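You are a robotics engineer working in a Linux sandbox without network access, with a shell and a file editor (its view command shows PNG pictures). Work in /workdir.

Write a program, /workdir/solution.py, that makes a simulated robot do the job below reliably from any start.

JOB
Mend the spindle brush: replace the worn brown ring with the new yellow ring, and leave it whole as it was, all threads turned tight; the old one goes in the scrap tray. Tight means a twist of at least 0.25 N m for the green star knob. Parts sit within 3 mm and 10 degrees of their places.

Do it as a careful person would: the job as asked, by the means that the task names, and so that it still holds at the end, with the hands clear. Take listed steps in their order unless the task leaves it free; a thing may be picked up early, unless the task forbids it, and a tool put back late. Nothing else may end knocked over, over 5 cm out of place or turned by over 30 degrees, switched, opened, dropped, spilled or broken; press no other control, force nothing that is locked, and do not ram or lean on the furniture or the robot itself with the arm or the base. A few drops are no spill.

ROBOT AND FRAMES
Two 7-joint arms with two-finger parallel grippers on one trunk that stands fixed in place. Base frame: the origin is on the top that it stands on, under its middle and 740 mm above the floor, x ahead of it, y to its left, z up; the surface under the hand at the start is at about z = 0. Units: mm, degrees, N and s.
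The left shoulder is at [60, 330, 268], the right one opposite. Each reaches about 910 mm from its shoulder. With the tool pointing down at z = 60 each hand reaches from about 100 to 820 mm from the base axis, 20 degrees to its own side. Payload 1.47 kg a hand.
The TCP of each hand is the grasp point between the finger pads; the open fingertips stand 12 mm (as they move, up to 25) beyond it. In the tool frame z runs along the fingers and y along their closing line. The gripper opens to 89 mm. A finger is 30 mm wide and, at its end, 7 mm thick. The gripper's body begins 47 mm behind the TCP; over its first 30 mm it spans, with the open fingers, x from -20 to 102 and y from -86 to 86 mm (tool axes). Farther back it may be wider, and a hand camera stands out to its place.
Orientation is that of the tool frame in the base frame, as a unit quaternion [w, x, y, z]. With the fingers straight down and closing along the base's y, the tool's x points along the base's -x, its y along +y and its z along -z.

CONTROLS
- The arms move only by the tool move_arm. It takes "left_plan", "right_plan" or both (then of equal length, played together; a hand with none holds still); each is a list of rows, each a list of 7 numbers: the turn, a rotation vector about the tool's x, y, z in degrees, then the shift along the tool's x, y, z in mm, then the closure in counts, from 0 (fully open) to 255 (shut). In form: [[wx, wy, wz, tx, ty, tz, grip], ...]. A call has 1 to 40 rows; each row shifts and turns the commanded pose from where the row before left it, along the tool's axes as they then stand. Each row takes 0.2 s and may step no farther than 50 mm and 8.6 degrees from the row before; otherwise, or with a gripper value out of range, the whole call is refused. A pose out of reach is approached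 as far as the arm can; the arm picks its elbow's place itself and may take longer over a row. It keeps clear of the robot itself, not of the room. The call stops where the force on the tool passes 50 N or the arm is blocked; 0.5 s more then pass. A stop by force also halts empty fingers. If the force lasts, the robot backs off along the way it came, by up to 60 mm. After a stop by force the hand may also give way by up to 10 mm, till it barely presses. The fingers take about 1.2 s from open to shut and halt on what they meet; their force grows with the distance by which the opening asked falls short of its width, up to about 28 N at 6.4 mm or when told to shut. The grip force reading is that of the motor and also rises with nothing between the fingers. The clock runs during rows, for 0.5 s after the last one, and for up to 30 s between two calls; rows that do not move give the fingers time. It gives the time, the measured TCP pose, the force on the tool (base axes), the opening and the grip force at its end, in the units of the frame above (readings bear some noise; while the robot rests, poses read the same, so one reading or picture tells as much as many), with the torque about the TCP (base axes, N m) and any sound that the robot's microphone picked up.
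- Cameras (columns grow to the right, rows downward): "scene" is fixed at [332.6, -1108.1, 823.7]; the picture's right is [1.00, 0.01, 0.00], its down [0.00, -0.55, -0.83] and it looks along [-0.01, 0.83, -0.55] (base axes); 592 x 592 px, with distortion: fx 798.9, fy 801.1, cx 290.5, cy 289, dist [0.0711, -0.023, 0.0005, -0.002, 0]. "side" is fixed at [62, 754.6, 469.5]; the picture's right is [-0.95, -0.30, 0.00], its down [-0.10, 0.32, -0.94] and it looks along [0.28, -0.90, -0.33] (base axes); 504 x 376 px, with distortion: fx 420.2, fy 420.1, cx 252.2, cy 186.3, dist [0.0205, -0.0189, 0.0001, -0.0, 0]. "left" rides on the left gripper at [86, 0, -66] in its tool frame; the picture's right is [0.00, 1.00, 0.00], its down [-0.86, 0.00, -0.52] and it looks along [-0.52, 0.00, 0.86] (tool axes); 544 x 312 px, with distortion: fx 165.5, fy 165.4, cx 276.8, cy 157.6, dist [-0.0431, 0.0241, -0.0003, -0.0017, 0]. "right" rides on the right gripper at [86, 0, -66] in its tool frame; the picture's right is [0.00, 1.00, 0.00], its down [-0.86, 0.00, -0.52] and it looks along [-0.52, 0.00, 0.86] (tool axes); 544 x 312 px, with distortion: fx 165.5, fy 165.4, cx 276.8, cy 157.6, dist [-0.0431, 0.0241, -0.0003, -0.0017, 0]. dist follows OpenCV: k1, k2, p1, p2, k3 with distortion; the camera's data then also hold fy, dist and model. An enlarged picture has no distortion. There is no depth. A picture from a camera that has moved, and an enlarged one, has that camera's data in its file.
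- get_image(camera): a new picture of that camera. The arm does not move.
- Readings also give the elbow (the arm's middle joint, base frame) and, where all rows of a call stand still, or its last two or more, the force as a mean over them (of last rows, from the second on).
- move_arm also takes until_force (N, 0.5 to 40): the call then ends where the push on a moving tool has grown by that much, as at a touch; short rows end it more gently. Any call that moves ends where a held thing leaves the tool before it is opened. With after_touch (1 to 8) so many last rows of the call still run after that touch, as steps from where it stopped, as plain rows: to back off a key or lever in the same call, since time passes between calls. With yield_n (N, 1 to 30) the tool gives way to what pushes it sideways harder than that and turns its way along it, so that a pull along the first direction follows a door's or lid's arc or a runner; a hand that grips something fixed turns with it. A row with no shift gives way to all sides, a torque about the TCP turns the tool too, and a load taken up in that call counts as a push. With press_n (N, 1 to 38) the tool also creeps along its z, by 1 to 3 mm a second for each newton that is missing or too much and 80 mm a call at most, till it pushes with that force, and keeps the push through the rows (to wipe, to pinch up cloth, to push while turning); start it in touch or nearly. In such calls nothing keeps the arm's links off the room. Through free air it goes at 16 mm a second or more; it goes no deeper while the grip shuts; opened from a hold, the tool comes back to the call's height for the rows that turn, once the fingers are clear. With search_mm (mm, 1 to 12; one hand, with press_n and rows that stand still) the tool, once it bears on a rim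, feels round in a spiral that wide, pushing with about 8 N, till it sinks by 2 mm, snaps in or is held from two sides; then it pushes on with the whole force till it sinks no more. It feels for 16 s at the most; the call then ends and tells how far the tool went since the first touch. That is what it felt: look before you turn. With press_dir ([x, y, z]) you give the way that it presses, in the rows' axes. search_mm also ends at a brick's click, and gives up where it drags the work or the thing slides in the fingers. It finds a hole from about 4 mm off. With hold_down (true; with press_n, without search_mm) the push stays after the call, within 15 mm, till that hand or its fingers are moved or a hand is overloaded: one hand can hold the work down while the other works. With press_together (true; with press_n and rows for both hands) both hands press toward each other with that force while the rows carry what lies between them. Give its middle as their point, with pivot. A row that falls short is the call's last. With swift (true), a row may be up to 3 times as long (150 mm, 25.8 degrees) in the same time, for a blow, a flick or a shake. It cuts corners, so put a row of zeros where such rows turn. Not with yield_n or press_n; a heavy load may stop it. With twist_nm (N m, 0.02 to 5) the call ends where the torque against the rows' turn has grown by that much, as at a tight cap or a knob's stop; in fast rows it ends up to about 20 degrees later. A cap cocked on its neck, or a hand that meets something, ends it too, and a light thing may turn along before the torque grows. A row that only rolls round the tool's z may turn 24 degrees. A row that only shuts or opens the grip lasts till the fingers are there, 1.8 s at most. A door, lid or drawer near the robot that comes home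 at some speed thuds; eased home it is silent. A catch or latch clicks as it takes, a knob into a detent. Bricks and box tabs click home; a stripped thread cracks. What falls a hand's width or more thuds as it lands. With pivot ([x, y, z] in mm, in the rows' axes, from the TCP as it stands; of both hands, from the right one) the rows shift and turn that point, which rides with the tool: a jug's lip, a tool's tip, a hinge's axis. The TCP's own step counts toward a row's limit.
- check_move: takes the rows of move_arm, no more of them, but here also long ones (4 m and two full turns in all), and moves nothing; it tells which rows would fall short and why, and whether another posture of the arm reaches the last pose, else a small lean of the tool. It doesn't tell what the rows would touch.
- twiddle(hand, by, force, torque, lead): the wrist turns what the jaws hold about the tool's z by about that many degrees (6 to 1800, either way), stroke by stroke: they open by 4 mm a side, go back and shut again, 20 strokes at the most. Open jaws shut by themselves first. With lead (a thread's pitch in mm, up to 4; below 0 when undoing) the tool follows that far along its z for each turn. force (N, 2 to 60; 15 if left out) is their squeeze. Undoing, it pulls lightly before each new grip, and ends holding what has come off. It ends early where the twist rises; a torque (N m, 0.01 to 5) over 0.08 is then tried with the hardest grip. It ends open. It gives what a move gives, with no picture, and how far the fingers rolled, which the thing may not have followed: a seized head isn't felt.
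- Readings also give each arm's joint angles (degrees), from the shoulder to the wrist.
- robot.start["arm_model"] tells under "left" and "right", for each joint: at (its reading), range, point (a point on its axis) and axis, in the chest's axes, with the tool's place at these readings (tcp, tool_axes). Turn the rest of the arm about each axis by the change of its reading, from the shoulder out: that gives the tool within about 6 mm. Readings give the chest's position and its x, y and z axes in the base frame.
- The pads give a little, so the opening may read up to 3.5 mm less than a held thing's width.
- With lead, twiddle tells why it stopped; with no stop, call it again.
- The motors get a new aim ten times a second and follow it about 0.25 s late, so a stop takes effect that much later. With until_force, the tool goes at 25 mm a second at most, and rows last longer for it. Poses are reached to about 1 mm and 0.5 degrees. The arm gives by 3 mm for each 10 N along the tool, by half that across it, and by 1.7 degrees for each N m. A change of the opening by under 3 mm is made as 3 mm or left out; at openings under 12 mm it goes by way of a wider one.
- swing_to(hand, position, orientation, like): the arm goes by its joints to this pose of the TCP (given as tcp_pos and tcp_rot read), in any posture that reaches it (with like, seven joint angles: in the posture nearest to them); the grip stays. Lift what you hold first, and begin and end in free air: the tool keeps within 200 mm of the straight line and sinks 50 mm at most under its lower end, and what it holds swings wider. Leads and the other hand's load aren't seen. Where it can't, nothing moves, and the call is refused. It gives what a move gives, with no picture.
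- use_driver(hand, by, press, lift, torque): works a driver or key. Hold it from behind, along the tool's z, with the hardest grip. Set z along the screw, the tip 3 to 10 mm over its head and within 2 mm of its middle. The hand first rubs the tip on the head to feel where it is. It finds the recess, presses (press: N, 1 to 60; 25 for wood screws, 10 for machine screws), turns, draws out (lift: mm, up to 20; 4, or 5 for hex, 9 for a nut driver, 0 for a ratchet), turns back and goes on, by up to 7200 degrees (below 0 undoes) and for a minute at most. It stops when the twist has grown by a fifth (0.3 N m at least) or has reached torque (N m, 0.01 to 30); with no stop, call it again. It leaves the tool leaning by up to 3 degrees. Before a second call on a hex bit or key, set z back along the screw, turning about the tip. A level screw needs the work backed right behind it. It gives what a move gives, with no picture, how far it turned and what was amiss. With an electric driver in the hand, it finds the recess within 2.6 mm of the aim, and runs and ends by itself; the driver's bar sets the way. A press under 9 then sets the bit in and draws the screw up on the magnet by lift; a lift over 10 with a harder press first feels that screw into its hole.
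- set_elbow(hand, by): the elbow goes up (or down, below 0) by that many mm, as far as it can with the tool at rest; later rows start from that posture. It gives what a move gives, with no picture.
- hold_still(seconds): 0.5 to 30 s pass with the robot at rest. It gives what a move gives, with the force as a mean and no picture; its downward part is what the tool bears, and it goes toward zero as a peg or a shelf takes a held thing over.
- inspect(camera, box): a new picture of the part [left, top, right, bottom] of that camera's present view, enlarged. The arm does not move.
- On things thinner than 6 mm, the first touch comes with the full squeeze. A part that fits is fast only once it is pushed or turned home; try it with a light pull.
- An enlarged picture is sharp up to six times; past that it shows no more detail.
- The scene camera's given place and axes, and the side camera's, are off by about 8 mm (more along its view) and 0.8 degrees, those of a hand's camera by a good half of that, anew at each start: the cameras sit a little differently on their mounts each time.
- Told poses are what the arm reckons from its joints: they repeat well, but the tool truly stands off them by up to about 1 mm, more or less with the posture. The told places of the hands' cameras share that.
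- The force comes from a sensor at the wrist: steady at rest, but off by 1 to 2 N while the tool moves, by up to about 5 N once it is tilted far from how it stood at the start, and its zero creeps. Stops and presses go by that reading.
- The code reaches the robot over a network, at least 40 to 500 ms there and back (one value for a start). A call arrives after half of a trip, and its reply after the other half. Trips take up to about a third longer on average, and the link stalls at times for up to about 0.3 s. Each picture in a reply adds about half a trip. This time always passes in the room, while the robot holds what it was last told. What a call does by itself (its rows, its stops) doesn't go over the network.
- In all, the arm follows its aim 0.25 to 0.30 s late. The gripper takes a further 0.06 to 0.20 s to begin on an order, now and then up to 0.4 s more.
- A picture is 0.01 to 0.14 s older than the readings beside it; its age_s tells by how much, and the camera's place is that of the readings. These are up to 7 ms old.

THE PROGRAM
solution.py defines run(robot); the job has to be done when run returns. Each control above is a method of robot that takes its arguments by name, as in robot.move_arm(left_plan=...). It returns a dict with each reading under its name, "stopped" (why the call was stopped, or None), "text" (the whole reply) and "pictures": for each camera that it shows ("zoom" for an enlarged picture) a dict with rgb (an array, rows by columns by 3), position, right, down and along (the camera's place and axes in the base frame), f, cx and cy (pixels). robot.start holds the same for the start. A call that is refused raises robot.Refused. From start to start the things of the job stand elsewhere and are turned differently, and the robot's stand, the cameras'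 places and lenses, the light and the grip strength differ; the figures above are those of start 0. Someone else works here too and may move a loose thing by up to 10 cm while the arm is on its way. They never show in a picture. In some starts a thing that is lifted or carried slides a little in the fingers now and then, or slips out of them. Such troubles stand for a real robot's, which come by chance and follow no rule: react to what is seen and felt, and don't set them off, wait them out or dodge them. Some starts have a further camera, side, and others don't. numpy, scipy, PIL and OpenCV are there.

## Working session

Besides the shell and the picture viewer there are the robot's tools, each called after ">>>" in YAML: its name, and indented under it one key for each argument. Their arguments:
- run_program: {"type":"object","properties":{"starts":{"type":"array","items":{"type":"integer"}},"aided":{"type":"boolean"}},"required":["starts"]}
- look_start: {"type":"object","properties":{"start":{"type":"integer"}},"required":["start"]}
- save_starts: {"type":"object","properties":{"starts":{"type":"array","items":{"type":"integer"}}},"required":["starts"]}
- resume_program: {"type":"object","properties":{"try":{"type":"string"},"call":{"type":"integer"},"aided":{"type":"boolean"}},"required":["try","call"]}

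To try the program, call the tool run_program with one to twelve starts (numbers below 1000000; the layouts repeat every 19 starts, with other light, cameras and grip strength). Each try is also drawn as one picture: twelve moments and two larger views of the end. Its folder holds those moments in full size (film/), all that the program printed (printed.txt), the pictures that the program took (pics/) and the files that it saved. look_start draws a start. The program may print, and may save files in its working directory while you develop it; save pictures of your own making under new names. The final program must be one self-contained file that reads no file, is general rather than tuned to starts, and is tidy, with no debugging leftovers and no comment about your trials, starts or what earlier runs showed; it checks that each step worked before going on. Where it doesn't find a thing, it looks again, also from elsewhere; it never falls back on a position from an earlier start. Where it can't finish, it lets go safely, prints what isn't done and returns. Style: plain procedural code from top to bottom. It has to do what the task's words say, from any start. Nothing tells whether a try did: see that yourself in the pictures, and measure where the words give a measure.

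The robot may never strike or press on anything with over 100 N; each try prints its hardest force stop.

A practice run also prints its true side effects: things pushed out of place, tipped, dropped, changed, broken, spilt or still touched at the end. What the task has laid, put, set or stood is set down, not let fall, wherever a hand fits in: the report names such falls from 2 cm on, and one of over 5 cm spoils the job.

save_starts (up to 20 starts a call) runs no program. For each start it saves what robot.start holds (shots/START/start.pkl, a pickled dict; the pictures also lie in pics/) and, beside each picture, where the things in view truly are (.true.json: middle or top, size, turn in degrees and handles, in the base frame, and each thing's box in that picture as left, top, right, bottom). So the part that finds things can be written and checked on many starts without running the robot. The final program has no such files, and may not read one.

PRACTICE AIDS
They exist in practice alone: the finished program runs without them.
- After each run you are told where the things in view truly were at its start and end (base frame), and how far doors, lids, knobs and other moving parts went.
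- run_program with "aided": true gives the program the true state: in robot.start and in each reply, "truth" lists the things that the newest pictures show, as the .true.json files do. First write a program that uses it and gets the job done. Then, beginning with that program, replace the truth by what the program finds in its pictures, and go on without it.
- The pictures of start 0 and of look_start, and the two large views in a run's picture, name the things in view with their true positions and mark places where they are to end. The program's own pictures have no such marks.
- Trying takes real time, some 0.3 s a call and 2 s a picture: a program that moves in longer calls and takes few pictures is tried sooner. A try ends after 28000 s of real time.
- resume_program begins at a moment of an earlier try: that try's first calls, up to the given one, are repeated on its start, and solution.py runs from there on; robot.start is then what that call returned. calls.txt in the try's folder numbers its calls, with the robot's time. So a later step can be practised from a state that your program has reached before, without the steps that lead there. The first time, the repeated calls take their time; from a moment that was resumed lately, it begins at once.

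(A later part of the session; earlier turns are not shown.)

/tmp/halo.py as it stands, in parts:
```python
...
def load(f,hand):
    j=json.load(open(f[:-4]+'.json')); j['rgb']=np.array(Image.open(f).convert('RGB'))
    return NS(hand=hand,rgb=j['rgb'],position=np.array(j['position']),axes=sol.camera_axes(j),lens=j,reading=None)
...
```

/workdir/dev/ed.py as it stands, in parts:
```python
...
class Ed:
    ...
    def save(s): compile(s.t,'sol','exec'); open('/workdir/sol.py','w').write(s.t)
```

>>> run_program:
  starts: [164,165,166,167,168,169,170]

```text
start 164: the program ran to its end; ended at 768 s after 349 calls; force stops 0; side effects: none; picture: runs/053_start164/film.png
truly, at the start (base frame, mm): black ring middle [223.0, 80.0, 32.0], turned -90.0 degrees; black ring middle [223.0, 80.0, 58.0], turned -90.0 degrees; red spacer middle [223.0, 80.0, 71.0], turned -90.0 degrees; yellow ring middle [378.0, 14.0, 8.0], turned 179.0 degrees; red spacer middle [223.0, 80.0, 97.0], turned -90.0 degrees; white ring middle [223.0, 80.0, 110.0], turned -90.0 degrees; red spacer middle [223.0, 80.0, 123.0], turned -90.0 degrees; white ring middle [223.0, 80.0, 136.0], turned -90.0 degrees; silver flange middle [223.0, 80.0, 149.0], turned -90.0 degrees; green star knob middle [223.0, 80.0, 164.0], turned -90.0 degrees; worn brown ring middle [223.0, 80.0, 84.0], turned -90.0 degrees; brush scrap top [250.0, 365.0, 4.0], turned -87.0 degrees; leaflet middle [575.0, 97.0, 133.0], turned -104.0 degrees; scrap tray middle [250.0, 365.0, 15.0], turned -87.0 degrees
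truly, at the end (base frame, mm): black ring middle [223.0, 80.0, 32.0], turned -90.0 degrees; black ring middle [223.0, 80.0, 58.0], turned -90.0 degrees; red spacer middle [224.0, 80.0, 71.0], turned -90.0 degrees; yellow ring middle [223.0, 80.0, 84.0], turned -180.0 degrees; red spacer middle [224.0, 80.0, 97.0], turned -90.0 degrees; white ring middle [223.0, 80.0, 110.0], turned -90.0 degrees; red spacer middle [223.0, 79.0, 123.0], turned -90.0 degrees; white ring middle [223.0, 80.0, 136.0], turned -90.0 degrees; silver flange middle [222.0, 79.0, 149.0], turned -75.0 degrees; green star knob middle [223.0, 80.0, 164.0], turned 124.0 degrees; worn brown ring middle [251.0, 368.0, 12.0], turned -45.0 degrees; brush scrap top [250.0, 365.0, 4.0], turned -87.0 degrees
The brush is mended and the worn ring is in the scrap tray.

start 165: the program ran to its end; ended at 841 s after 426 calls; force stops 0; side effects: none; picture: runs/053_start165/film.png
truly, at the start (base frame, mm): black ring middle [285.0, 252.0, 32.0], turned -135.0 degrees; red spacer middle [285.0, 252.0, 45.0], turned -135.0 degrees; black ring middle [285.0, 252.0, 58.0], turned -135.0 degrees; red spacer middle [285.0, 252.0, 71.0], turned -135.0 degrees; yellow ring middle [79.0, 93.0, 8.0], turned 31.0 degrees; red spacer middle [285.0, 252.0, 97.0], turned -135.0 degrees; white ring middle [285.0, 252.0, 110.0], turned -135.0 degrees; red spacer middle [285.0, 252.0, 123.0], turned -135.0 degrees; white ring middle [285.0, 252.0, 136.0], turned -135.0 degrees; silver flange middle [285.0, 252.0, 149.0], turned -135.0 degrees; green star knob middle [285.0, 252.0, 164.0], turned -135.0 degrees; worn brown ring middle [285.0, 252.0, 84.0], turned -135.0 degrees; brush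 scrap top [506.0, 435.0, 4.0], turned -132.0 degrees; leaflet middle [395.0, 37.0, 133.0], turned -138.0 degrees
truly, at the end (base frame, mm): black ring middle [285.0, 252.0, 32.0], turned -135.0 degrees; red spacer middle [285.0, 252.0, 45.0], turned -135.0 degrees; black ring middle [285.0, 252.0, 58.0], turned -135.0 degrees; red spacer middle [285.0, 252.0, 71.0], turned -135.0 degrees; yellow ring middle [285.0, 253.0, 84.0], turned 45.0 degrees; red spacer middle [286.0, 252.0, 97.0], turned -135.0 degrees; white ring middle [285.0, 252.0, 110.0], turned -135.0 degrees; red spacer middle [286.0, 253.0, 123.0], turned -135.0 degrees; white ring middle [285.0, 252.0, 136.0], turned -135.0 degrees; silver flange middle [285.0, 253.0, 149.0], turned -150.0 degrees; green star knob middle [285.0, 252.0, 164.0], turned -10.0 degrees; worn brown ring middle [507.0, 432.0, 12.0], turned -90.0 degrees; brush scrap top [506.0, 435.0, 4.0], turned -132.0 degrees
The brush is mended and the worn ring is in the scrap tray.

start 166: the program ran to its end; ended at 863 s after 343 calls; force stops 0; side effects: none; picture: runs/053_start166/film.png
truly, at the start (base frame, mm): black ring middle [223.0, 180.0, 32.0], turned -90.0 degrees; black ring middle [223.0, 180.0, 58.0], turned -90.0 degrees; yellow ring middle [71.0, 178.0, 8.0], turned -21.0 degrees; white ring middle [223.0, 180.0, 110.0], turned -90.0 degrees; white ring middle [223.0, 180.0, 136.0], turned -90.0 degrees; silver flange middle [223.0, 180.0, 149.0], turned -90.0 degrees; green star knob middle [223.0, 180.0, 164.0], turned -90.0 degrees; worn brown ring middle [223.0, 180.0, 84.0], turned -90.0 degrees; brush scrap top [250.0, 465.0, 4.0], turned -87.0 degrees; scrap tray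 middle [250.0, 465.0, 15.0], turned -87.0 degrees; leaflet middle [523.0, 103.0, 133.0], turned -73.0 degrees
truly, at the end (base frame, mm): black ring middle [223.0, 180.0, 32.0], turned -90.0 degrees; black ring middle [223.0, 180.0, 58.0], turned -90.0 degrees; red spacer middle [223.0, 180.0, 71.0], turned -90.0 degrees; yellow ring middle [223.0, 180.0, 84.0], turned 0.0 degrees; red spacer middle [224.0, 180.0, 97.0], turned -75.0 degrees; white ring middle [223.0, 180.0, 110.0], turned -90.0 degrees; red spacer middle [223.0, 180.0, 123.0], turned -116.0 degrees; white ring middle [223.0, 180.0, 136.0], turned -90.0 degrees; silver flange middle [222.0, 180.0, 149.0], turned -98.0 degrees; green star knob middle [223.0, 180.0, 164.0], turned 37.0 degrees; worn brown ring middle [255.0, 466.0, 12.0], turned 30.0 degrees; brush scrap top [250.0, 465.0, 4.0], turned -87.0 degrees
The brush is mended and the worn ring is in the scrap tray.

start 167: the program ran to its end; ended at 742 s after 331 calls; force stops 0; side effects: none; picture: runs/053_start167/film.png
truly, at the start (base frame, mm): black ring middle [173.0, 180.0, 32.0], turned -90.0 degrees; red spacer middle [173.0, 180.0, 45.0], turned -90.0 degrees; black ring middle [173.0, 180.0, 58.0], turned -90.0 degrees; red spacer middle [173.0, 180.0, 71.0], turned -90.0 degrees; yellow ring middle [207.0, 65.0, 8.0], turned -177.0 degrees; red spacer middle [173.0, 180.0, 97.0], turned -90.0 degrees; white ring middle [173.0, 180.0, 110.0], turned -90.0 degrees; red spacer middle [173.0, 180.0, 123.0], turned -90.0 degrees; white ring middle [173.0, 180.0, 136.0], turned -90.0 degrees; silver flange middle [173.0, 180.0, 149.0], turned -90.0 degrees; green star knob middle [173.0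, 180.0, 164.0], turned -90.0 degrees; worn brown ring middle [173.0, 180.0, 84.0], turned -90.0 degrees; brush scrap top [200.0, 465.0, 4.0], turned -87.0 degrees; leaflet middle [557.0, 237.0, 133.0], turned -89.0 degrees
truly, at the end (base frame, mm): black ring middle [173.0, 180.0, 32.0], turned -90.0 degrees; red spacer middle [173.0, 180.0, 45.0], turned -90.0 degrees; black ring middle [173.0, 180.0, 58.0], turned -90.0 degrees; red spacer middle [173.0, 180.0, 71.0], turned -90.0 degrees; yellow ring middle [173.0, 180.0, 84.0], turned -180.0 degrees; red spacer middle [173.0, 180.0, 97.0], turned -90.0 degrees; white ring middle [173.0, 180.0, 110.0], turned -89.0 degrees; red spacer middle [173.0, 179.0, 123.0], turned -75.0 degrees; white ring middle [173.0, 180.0, 136.0], turned -91.0 degrees; silver flange middle [173.0, 180.0, 149.0], turned -90.0 degrees; green star knob middle [173.0, 180.0, 164.0], turned 140.0 degrees; worn brown ring middle [198.0, 467.0, 12.0], turned -30.0 degrees; brush scrap top [200.0, 465.0, 4.0], turned -87.0 degrees
The brush is mended and the worn ring is in the scrap tray.

start 168: the program ran to its end; ended at 704 s after 339 calls; force stops 0; side effects: none; picture: runs/053_start168/film.png
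truly, at the start (base frame, mm): black ring middle [223.0, 80.0, 32.0], turned -90.0 degrees; black ring middle [223.0, 80.0, 58.0], turned -90.0 degrees; red spacer middle [223.0, 80.0, 71.0], turned -90.0 degrees; yellow ring middle [232.0, -274.0, 8.0], turned 52.0 degrees; red spacer middle [223.0, 80.0, 97.0], turned -90.0 degrees; white ring middle [223.0, 80.0, 110.0], turned -90.0 degrees; red spacer middle [223.0, 80.0, 123.0], turned -90.0 degrees; white ring middle [223.0, 80.0, 136.0], turned -90.0 degrees; silver flange middle [223.0, 80.0, 149.0], turned -90.0 degrees; green star knob middle [223.0, 80.0, 164.0], turned -90.0 degrees; worn brown ring middle [223.0, 80.0, 84.0], turned -90.0 degrees; brush scrap top [250.0, 365.0, 4.0], turned -87.0 degrees; leaflet middle [544.0, 184.0, 133.0], turned -98.0 degrees; scrap tray middle [250.0, 365.0, 15.0], turned -87.0 degrees
truly, at the end (base frame, mm): black ring middle [223.0, 80.0, 32.0], turned -90.0 degrees; black ring middle [223.0, 80.0, 58.0], turned -90.0 degrees; red spacer middle [223.0, 80.0, 71.0], turned -90.0 degrees; yellow ring middle [223.0, 80.0, 84.0], turned 90.0 degrees; red spacer middle [223.0, 80.0, 97.0], turned -90.0 degrees; white ring middle [223.0, 80.0, 110.0], turned -90.0 degrees; red spacer middle [223.0, 79.0, 123.0], turned -90.0 degrees; white ring middle [223.0, 80.0, 136.0], turned -89.0 degrees; silver flange middle [223.0, 79.0, 149.0], turned -90.0 degrees; green star knob middle [223.0, 80.0, 164.0], turned 125.0 degrees; worn brown ring middle [251.0, 367.0, 12.0], turned -45.0 degrees; brush scrap top [250.0, 365.0, 4.0], turned -87.0 degrees
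The brush is mended and the worn ring is in the scrap tray.

start 169: the program ran to its end; ended at 776 s after 386 calls; force stops 0; side effects: none; picture: runs/053_start169/film.png
truly, at the start (base frame, mm): black ring middle [223.0, 30.0, 32.0], turned -90.0 degrees; black ring middle [223.0, 30.0, 58.0], turned -90.0 degrees; yellow ring middle [305.0, -133.0, 8.0], turned -106.0 degrees; white ring middle [223.0, 30.0, 110.0], turned -90.0 degrees; white ring middle [223.0, 30.0, 136.0], turned -90.0 degrees; silver flange middle [223.0, 30.0, 149.0], turned -90.0 degrees; green star knob middle [223.0, 30.0, 164.0], turned -90.0 degrees; worn brown ring middle [223.0, 30.0, 84.0], turned -90.0 degrees; brush scrap top [250.0, 315.0, 4.0], turned -87.0 degrees; leaflet middle [489.0, 36.0, 133.0], turned -86.0 degrees; scrap tray middle [250.0, 315.0, 15.0], turned -87.0 degrees
truly, at the end (base frame, mm): black ring middle [223.0, 30.0, 32.0], turned -90.0 degrees; black ring middle [223.0, 30.0, 58.0], turned -90.0 degrees; red spacer middle [223.0, 30.0, 71.0], turned -90.0 degrees; yellow ring middle [223.0, 30.0, 84.0], turned -180.0 degrees; red spacer middle [224.0, 29.0, 97.0], turned -105.0 degrees; white ring middle [223.0, 30.0, 110.0], turned -90.0 degrees; red spacer middle [224.0, 30.0, 123.0], turned -90.0 degrees; white ring middle [223.0, 30.0, 136.0], turned -90.0 degrees; silver flange middle [224.0, 30.0, 149.0], turned -90.0 degrees; green star knob middle [223.0, 30.0, 164.0], turned 36.0 degrees; worn brown ring middle [252.0, 312.0, 12.0], turned -30.0 degrees; brush scrap top [250.0, 315.0, 4.0], turned -87.0 degrees
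The brush is mended and the worn ring is in the scrap tray.

start 170: the program ran to its end; ended at 797 s after 382 calls; force stops 0; side effects: none; picture: runs/053_start170/film.png
truly, at the start (base frame, mm): black ring middle [223.0, 130.0, 32.0], turned -90.0 degrees; red spacer middle [223.0, 130.0, 45.0], turned -90.0 degrees; black ring middle [223.0, 130.0, 58.0], turned -90.0 degrees; red spacer middle [223.0, 130.0, 71.0], turned -90.0 degrees; yellow ring middle [250.0, -26.0, 8.0], turned 57.0 degrees; red spacer middle [223.0, 130.0, 97.0], turned -90.0 degrees; white ring middle [223.0, 130.0, 110.0], turned -90.0 degrees; red spacer middle [223.0, 130.0, 123.0], turned -90.0 degrees; white ring middle [223.0, 130.0, 136.0], turned -90.0 degrees; silver flange middle [223.0, 130.0, 149.0], turned -90.0 degrees; green star knob middle [223.0, 130.0, 164.0], turned -90.0 degrees; worn brown ring middle [223.0, 130.0, 84.0], turned -90.0 degrees; brush scrap top [250.0, 415.0, 4.0], turned -87.0 degrees; leaflet middle [508.0, 230.0, 133.0], turned -104.0 degrees
truly, at the end (base frame, mm): black ring middle [223.0, 130.0, 32.0], turned -90.0 degrees; red spacer middle [223.0, 130.0, 45.0], turned -90.0 degrees; black ring middle [223.0, 130.0, 58.0], turned -90.0 degrees; red spacer middle [223.0, 130.0, 71.0], turned -90.0 degrees; yellow ring middle [223.0, 130.0, 84.0], turned 90.0 degrees; red spacer middle [223.0, 130.0, 97.0], turned -120.0 degrees; white ring middle [223.0, 130.0, 110.0], turned -90.0 degrees; red spacer middle [224.0, 130.0, 123.0], turned -108.0 degrees; white ring middle [223.0, 130.0, 136.0], turned -90.0 degrees; silver flange middle [223.0, 130.0, 149.0], turned -98.0 degrees; green star knob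 middle [223.0, 130.0, 164.0], turned 125.0 degrees; worn brown ring middle [250.0, 418.0, 12.0], turned -45.0 degrees; brush scrap top [250.0, 415.0, 4.0], turned -87.0 degrees
The brush is mended and the worn ring is in the scrap tray.
```

```bash
cd /workdir && cmp sol.py solution.py && python - <<'EOF'
import glob, json, os
from PIL import Image, ImageDraw
rows=[]
for d in sorted(glob.glob('runs/05[23]_start*')):
    fs=[f for f in sorted(glob.glob(d+'/pics/*.png')) if not os.path.basename(f).startswith('000')]
    over=[]
    for i,f in enumerate(fs):
        j=json.load(open(f[:-4]+'.json'))
        if 'zoom' in f and j['along'][2]<-0.995 and j['f']<360 and 330<j['position'][2]<360: over.append(i)
    print(d,len(fs),[os.path.basename(fs[i])[:3] for i in over], cmp if (cmp:=open(d+'/solution.py').read()==open('sol.py').read()) else 'DIFF')
    if over:
        idx=sorted({k for i in over for k in (i-2,i-1,i,i+1) if 0<=k<len(fs)})
        rows.append((d,[fs[k] for k in idx]))
W,H,C=170,100,9
n=sum((len(r[1])+C-1)//C for r in rows)
S=Image.new('RGB',(C*W,n*H+8*len(rows))); y=0
for d,fs in rows:
    for i,f in enumerate(fs):
        im=Image.open(f).convert('RGB'); im.thumbnail((W,W)); xy=((i%C)*W,y+(i//C)*H)
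        S.paste(im,xy); ImageDraw.Draw(S).text(xy,d[-3:]+' '+os.path.basename(f)[:3],fill=(255,255,0))
    y+=((len(fs)+C-1)//C)*H+8
S.save('/tmp/slips.png')
EOF
```

```text
runs/052_start152 37 [] True
runs/052_start153 48 ['208', '212'] True
runs/052_start154 37 [] True
runs/052_start155 41 ['353', '357'] True
runs/052_start156 38 [] True
runs/052_start157 38 [] True
runs/052_start158 46 ['243', '246', '336', '339'] True
runs/052_start159 37 [] True
runs/052_start160 41 [] True
runs/052_start161 35 [] True
runs/052_start162 39 ['266', '269'] True
runs/052_start163 38 [] True
runs/053_start164 37 [] True
runs/053_start165 37 [] True
runs/053_start166 37 [] True
runs/053_start167 33 [] True
runs/053_start168 37 [] True
runs/053_start169 40 ['214', '219'] True
runs/053_start170 45 ['246', '251'] True
```

View /tmp/slips.png

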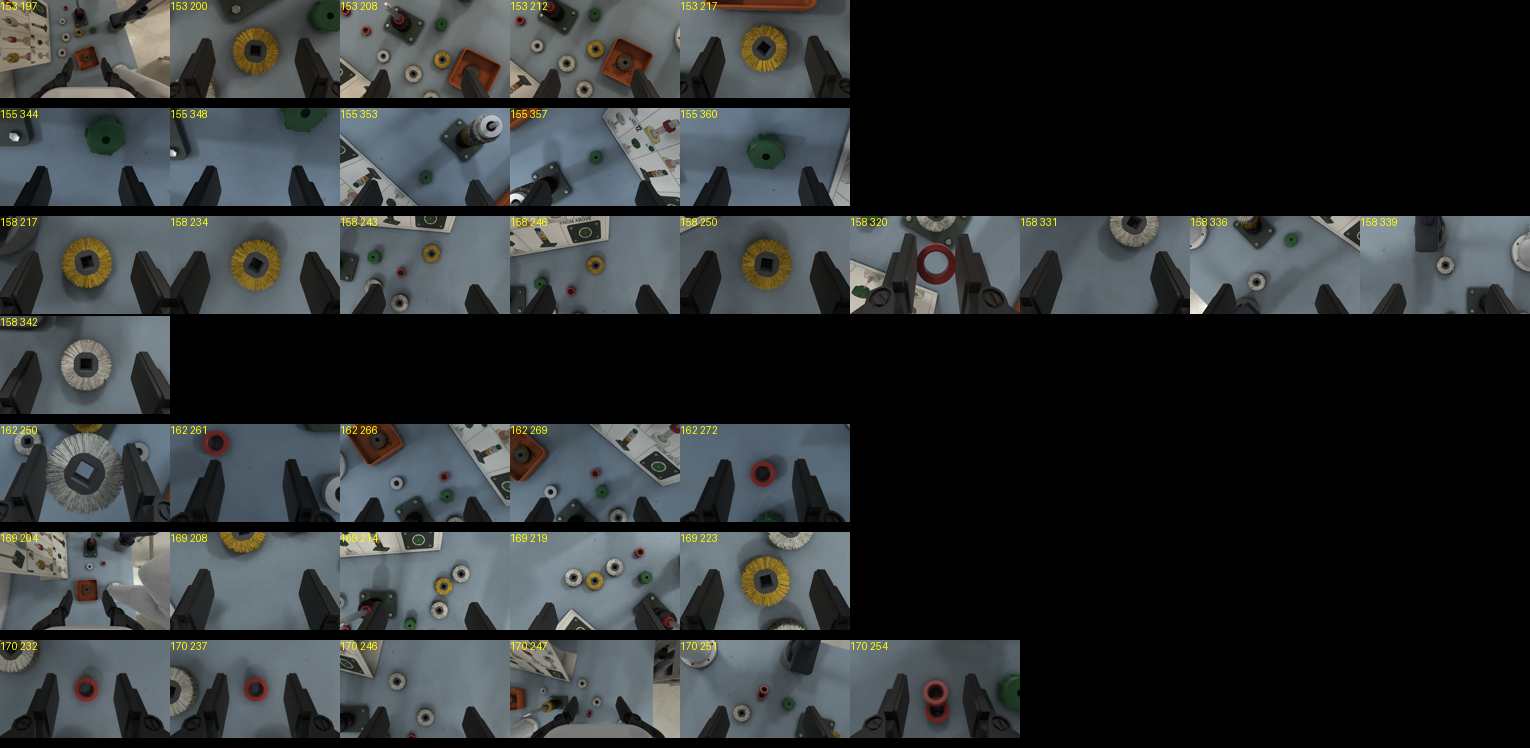

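```bash
cd /workdir && python - <<'EOF'
import glob, os
from PIL import Image, ImageDraw
fs=[f for f in sorted(glob.glob('runs/053_start170/pics/*.png')) if 228<=int(os.path.basename(f)[:3])<=330]
W,H,C=380,220,4
S=Image.new('RGB',(C*W,((len(fs)+C-1)//C)*H))
for i,f in enumerate(fs):
    im=Image.open(f).convert('RGB'); im.thumbnail((W,W)); xy=((i%C)*W,(i//C)*H)
    S.paste(im,xy); ImageDraw.Draw(S).text(xy,os.path.basename(f)[:3],fill=(255,255,0))
S.save('/tmp/s170.png')
EOF
cmp sol.py solution.py && echo same; grep -n "open(\|truth\|pickle\|import " solution.py; cat runs/05[23]_start*/printed.txt | sort | uniq -c
```

```text
same
6:from contextlib import suppress
7:from itertools import product
8:from types import SimpleNamespace
10:import cv2
11:import numpy as np
12:from scipy.optimize import least_squares
13:from scipy.spatial import ConvexHull
14:from scipy.spatial.transform import Rotation
     19 The brush is mended and the worn ring is in the scrap tray.
```

View /tmp/s170.png

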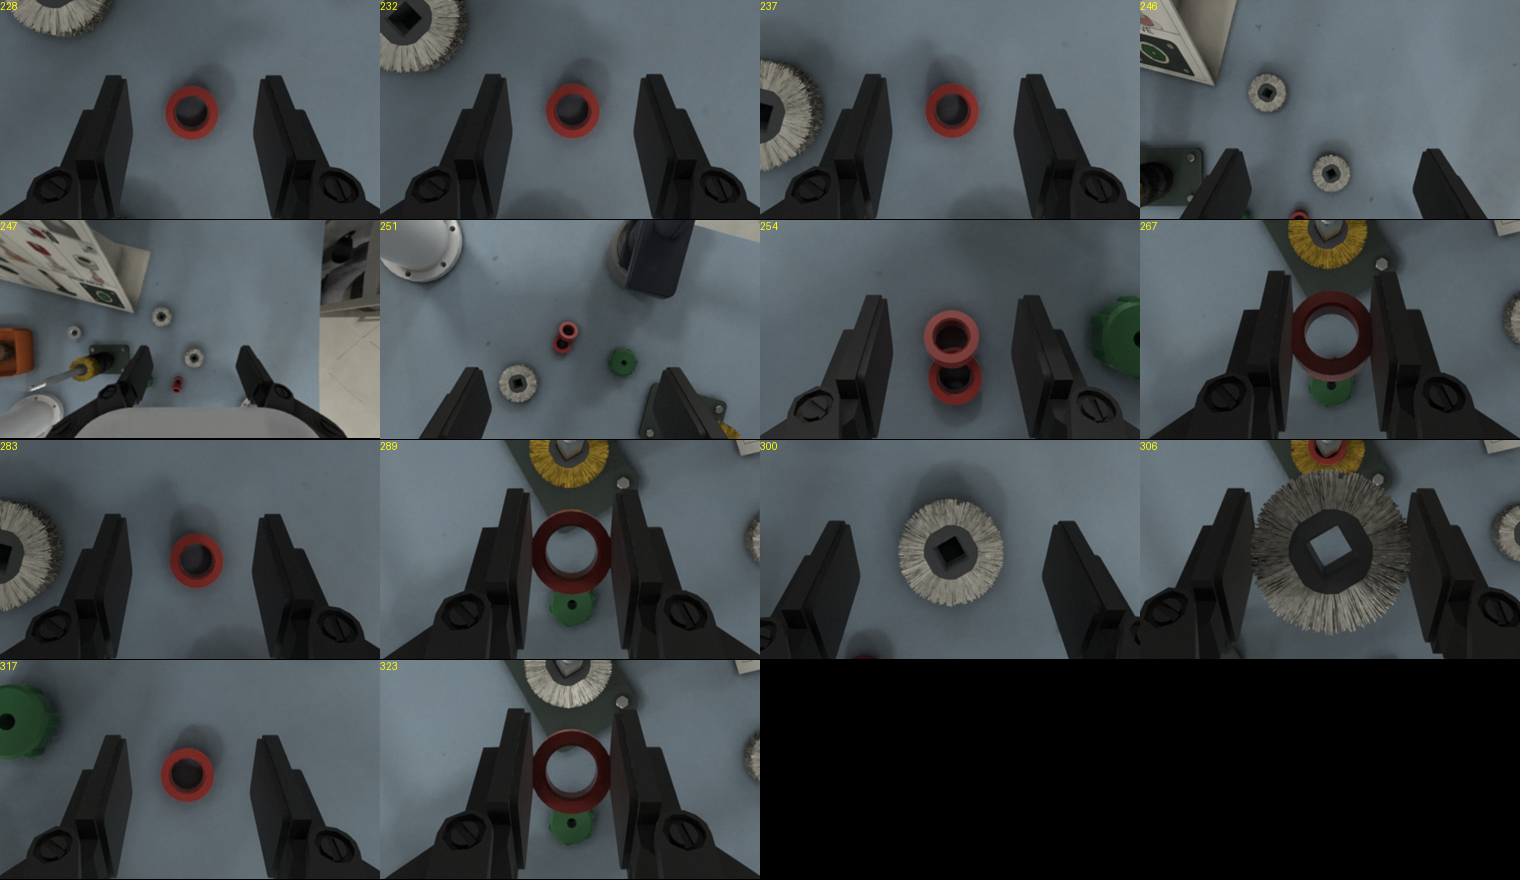

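View /workdir/runs/053_start170/film.png

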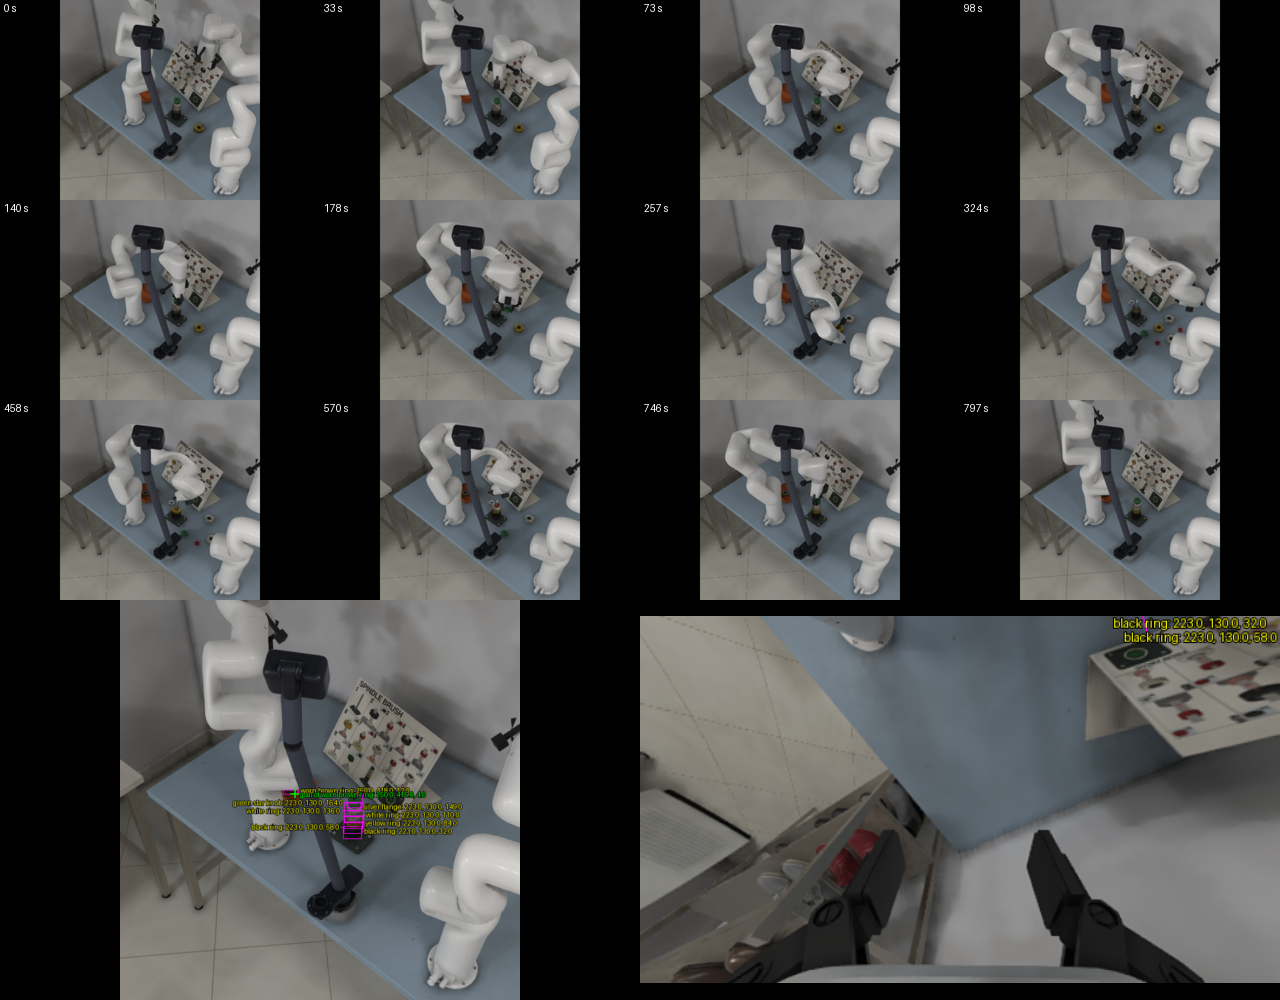

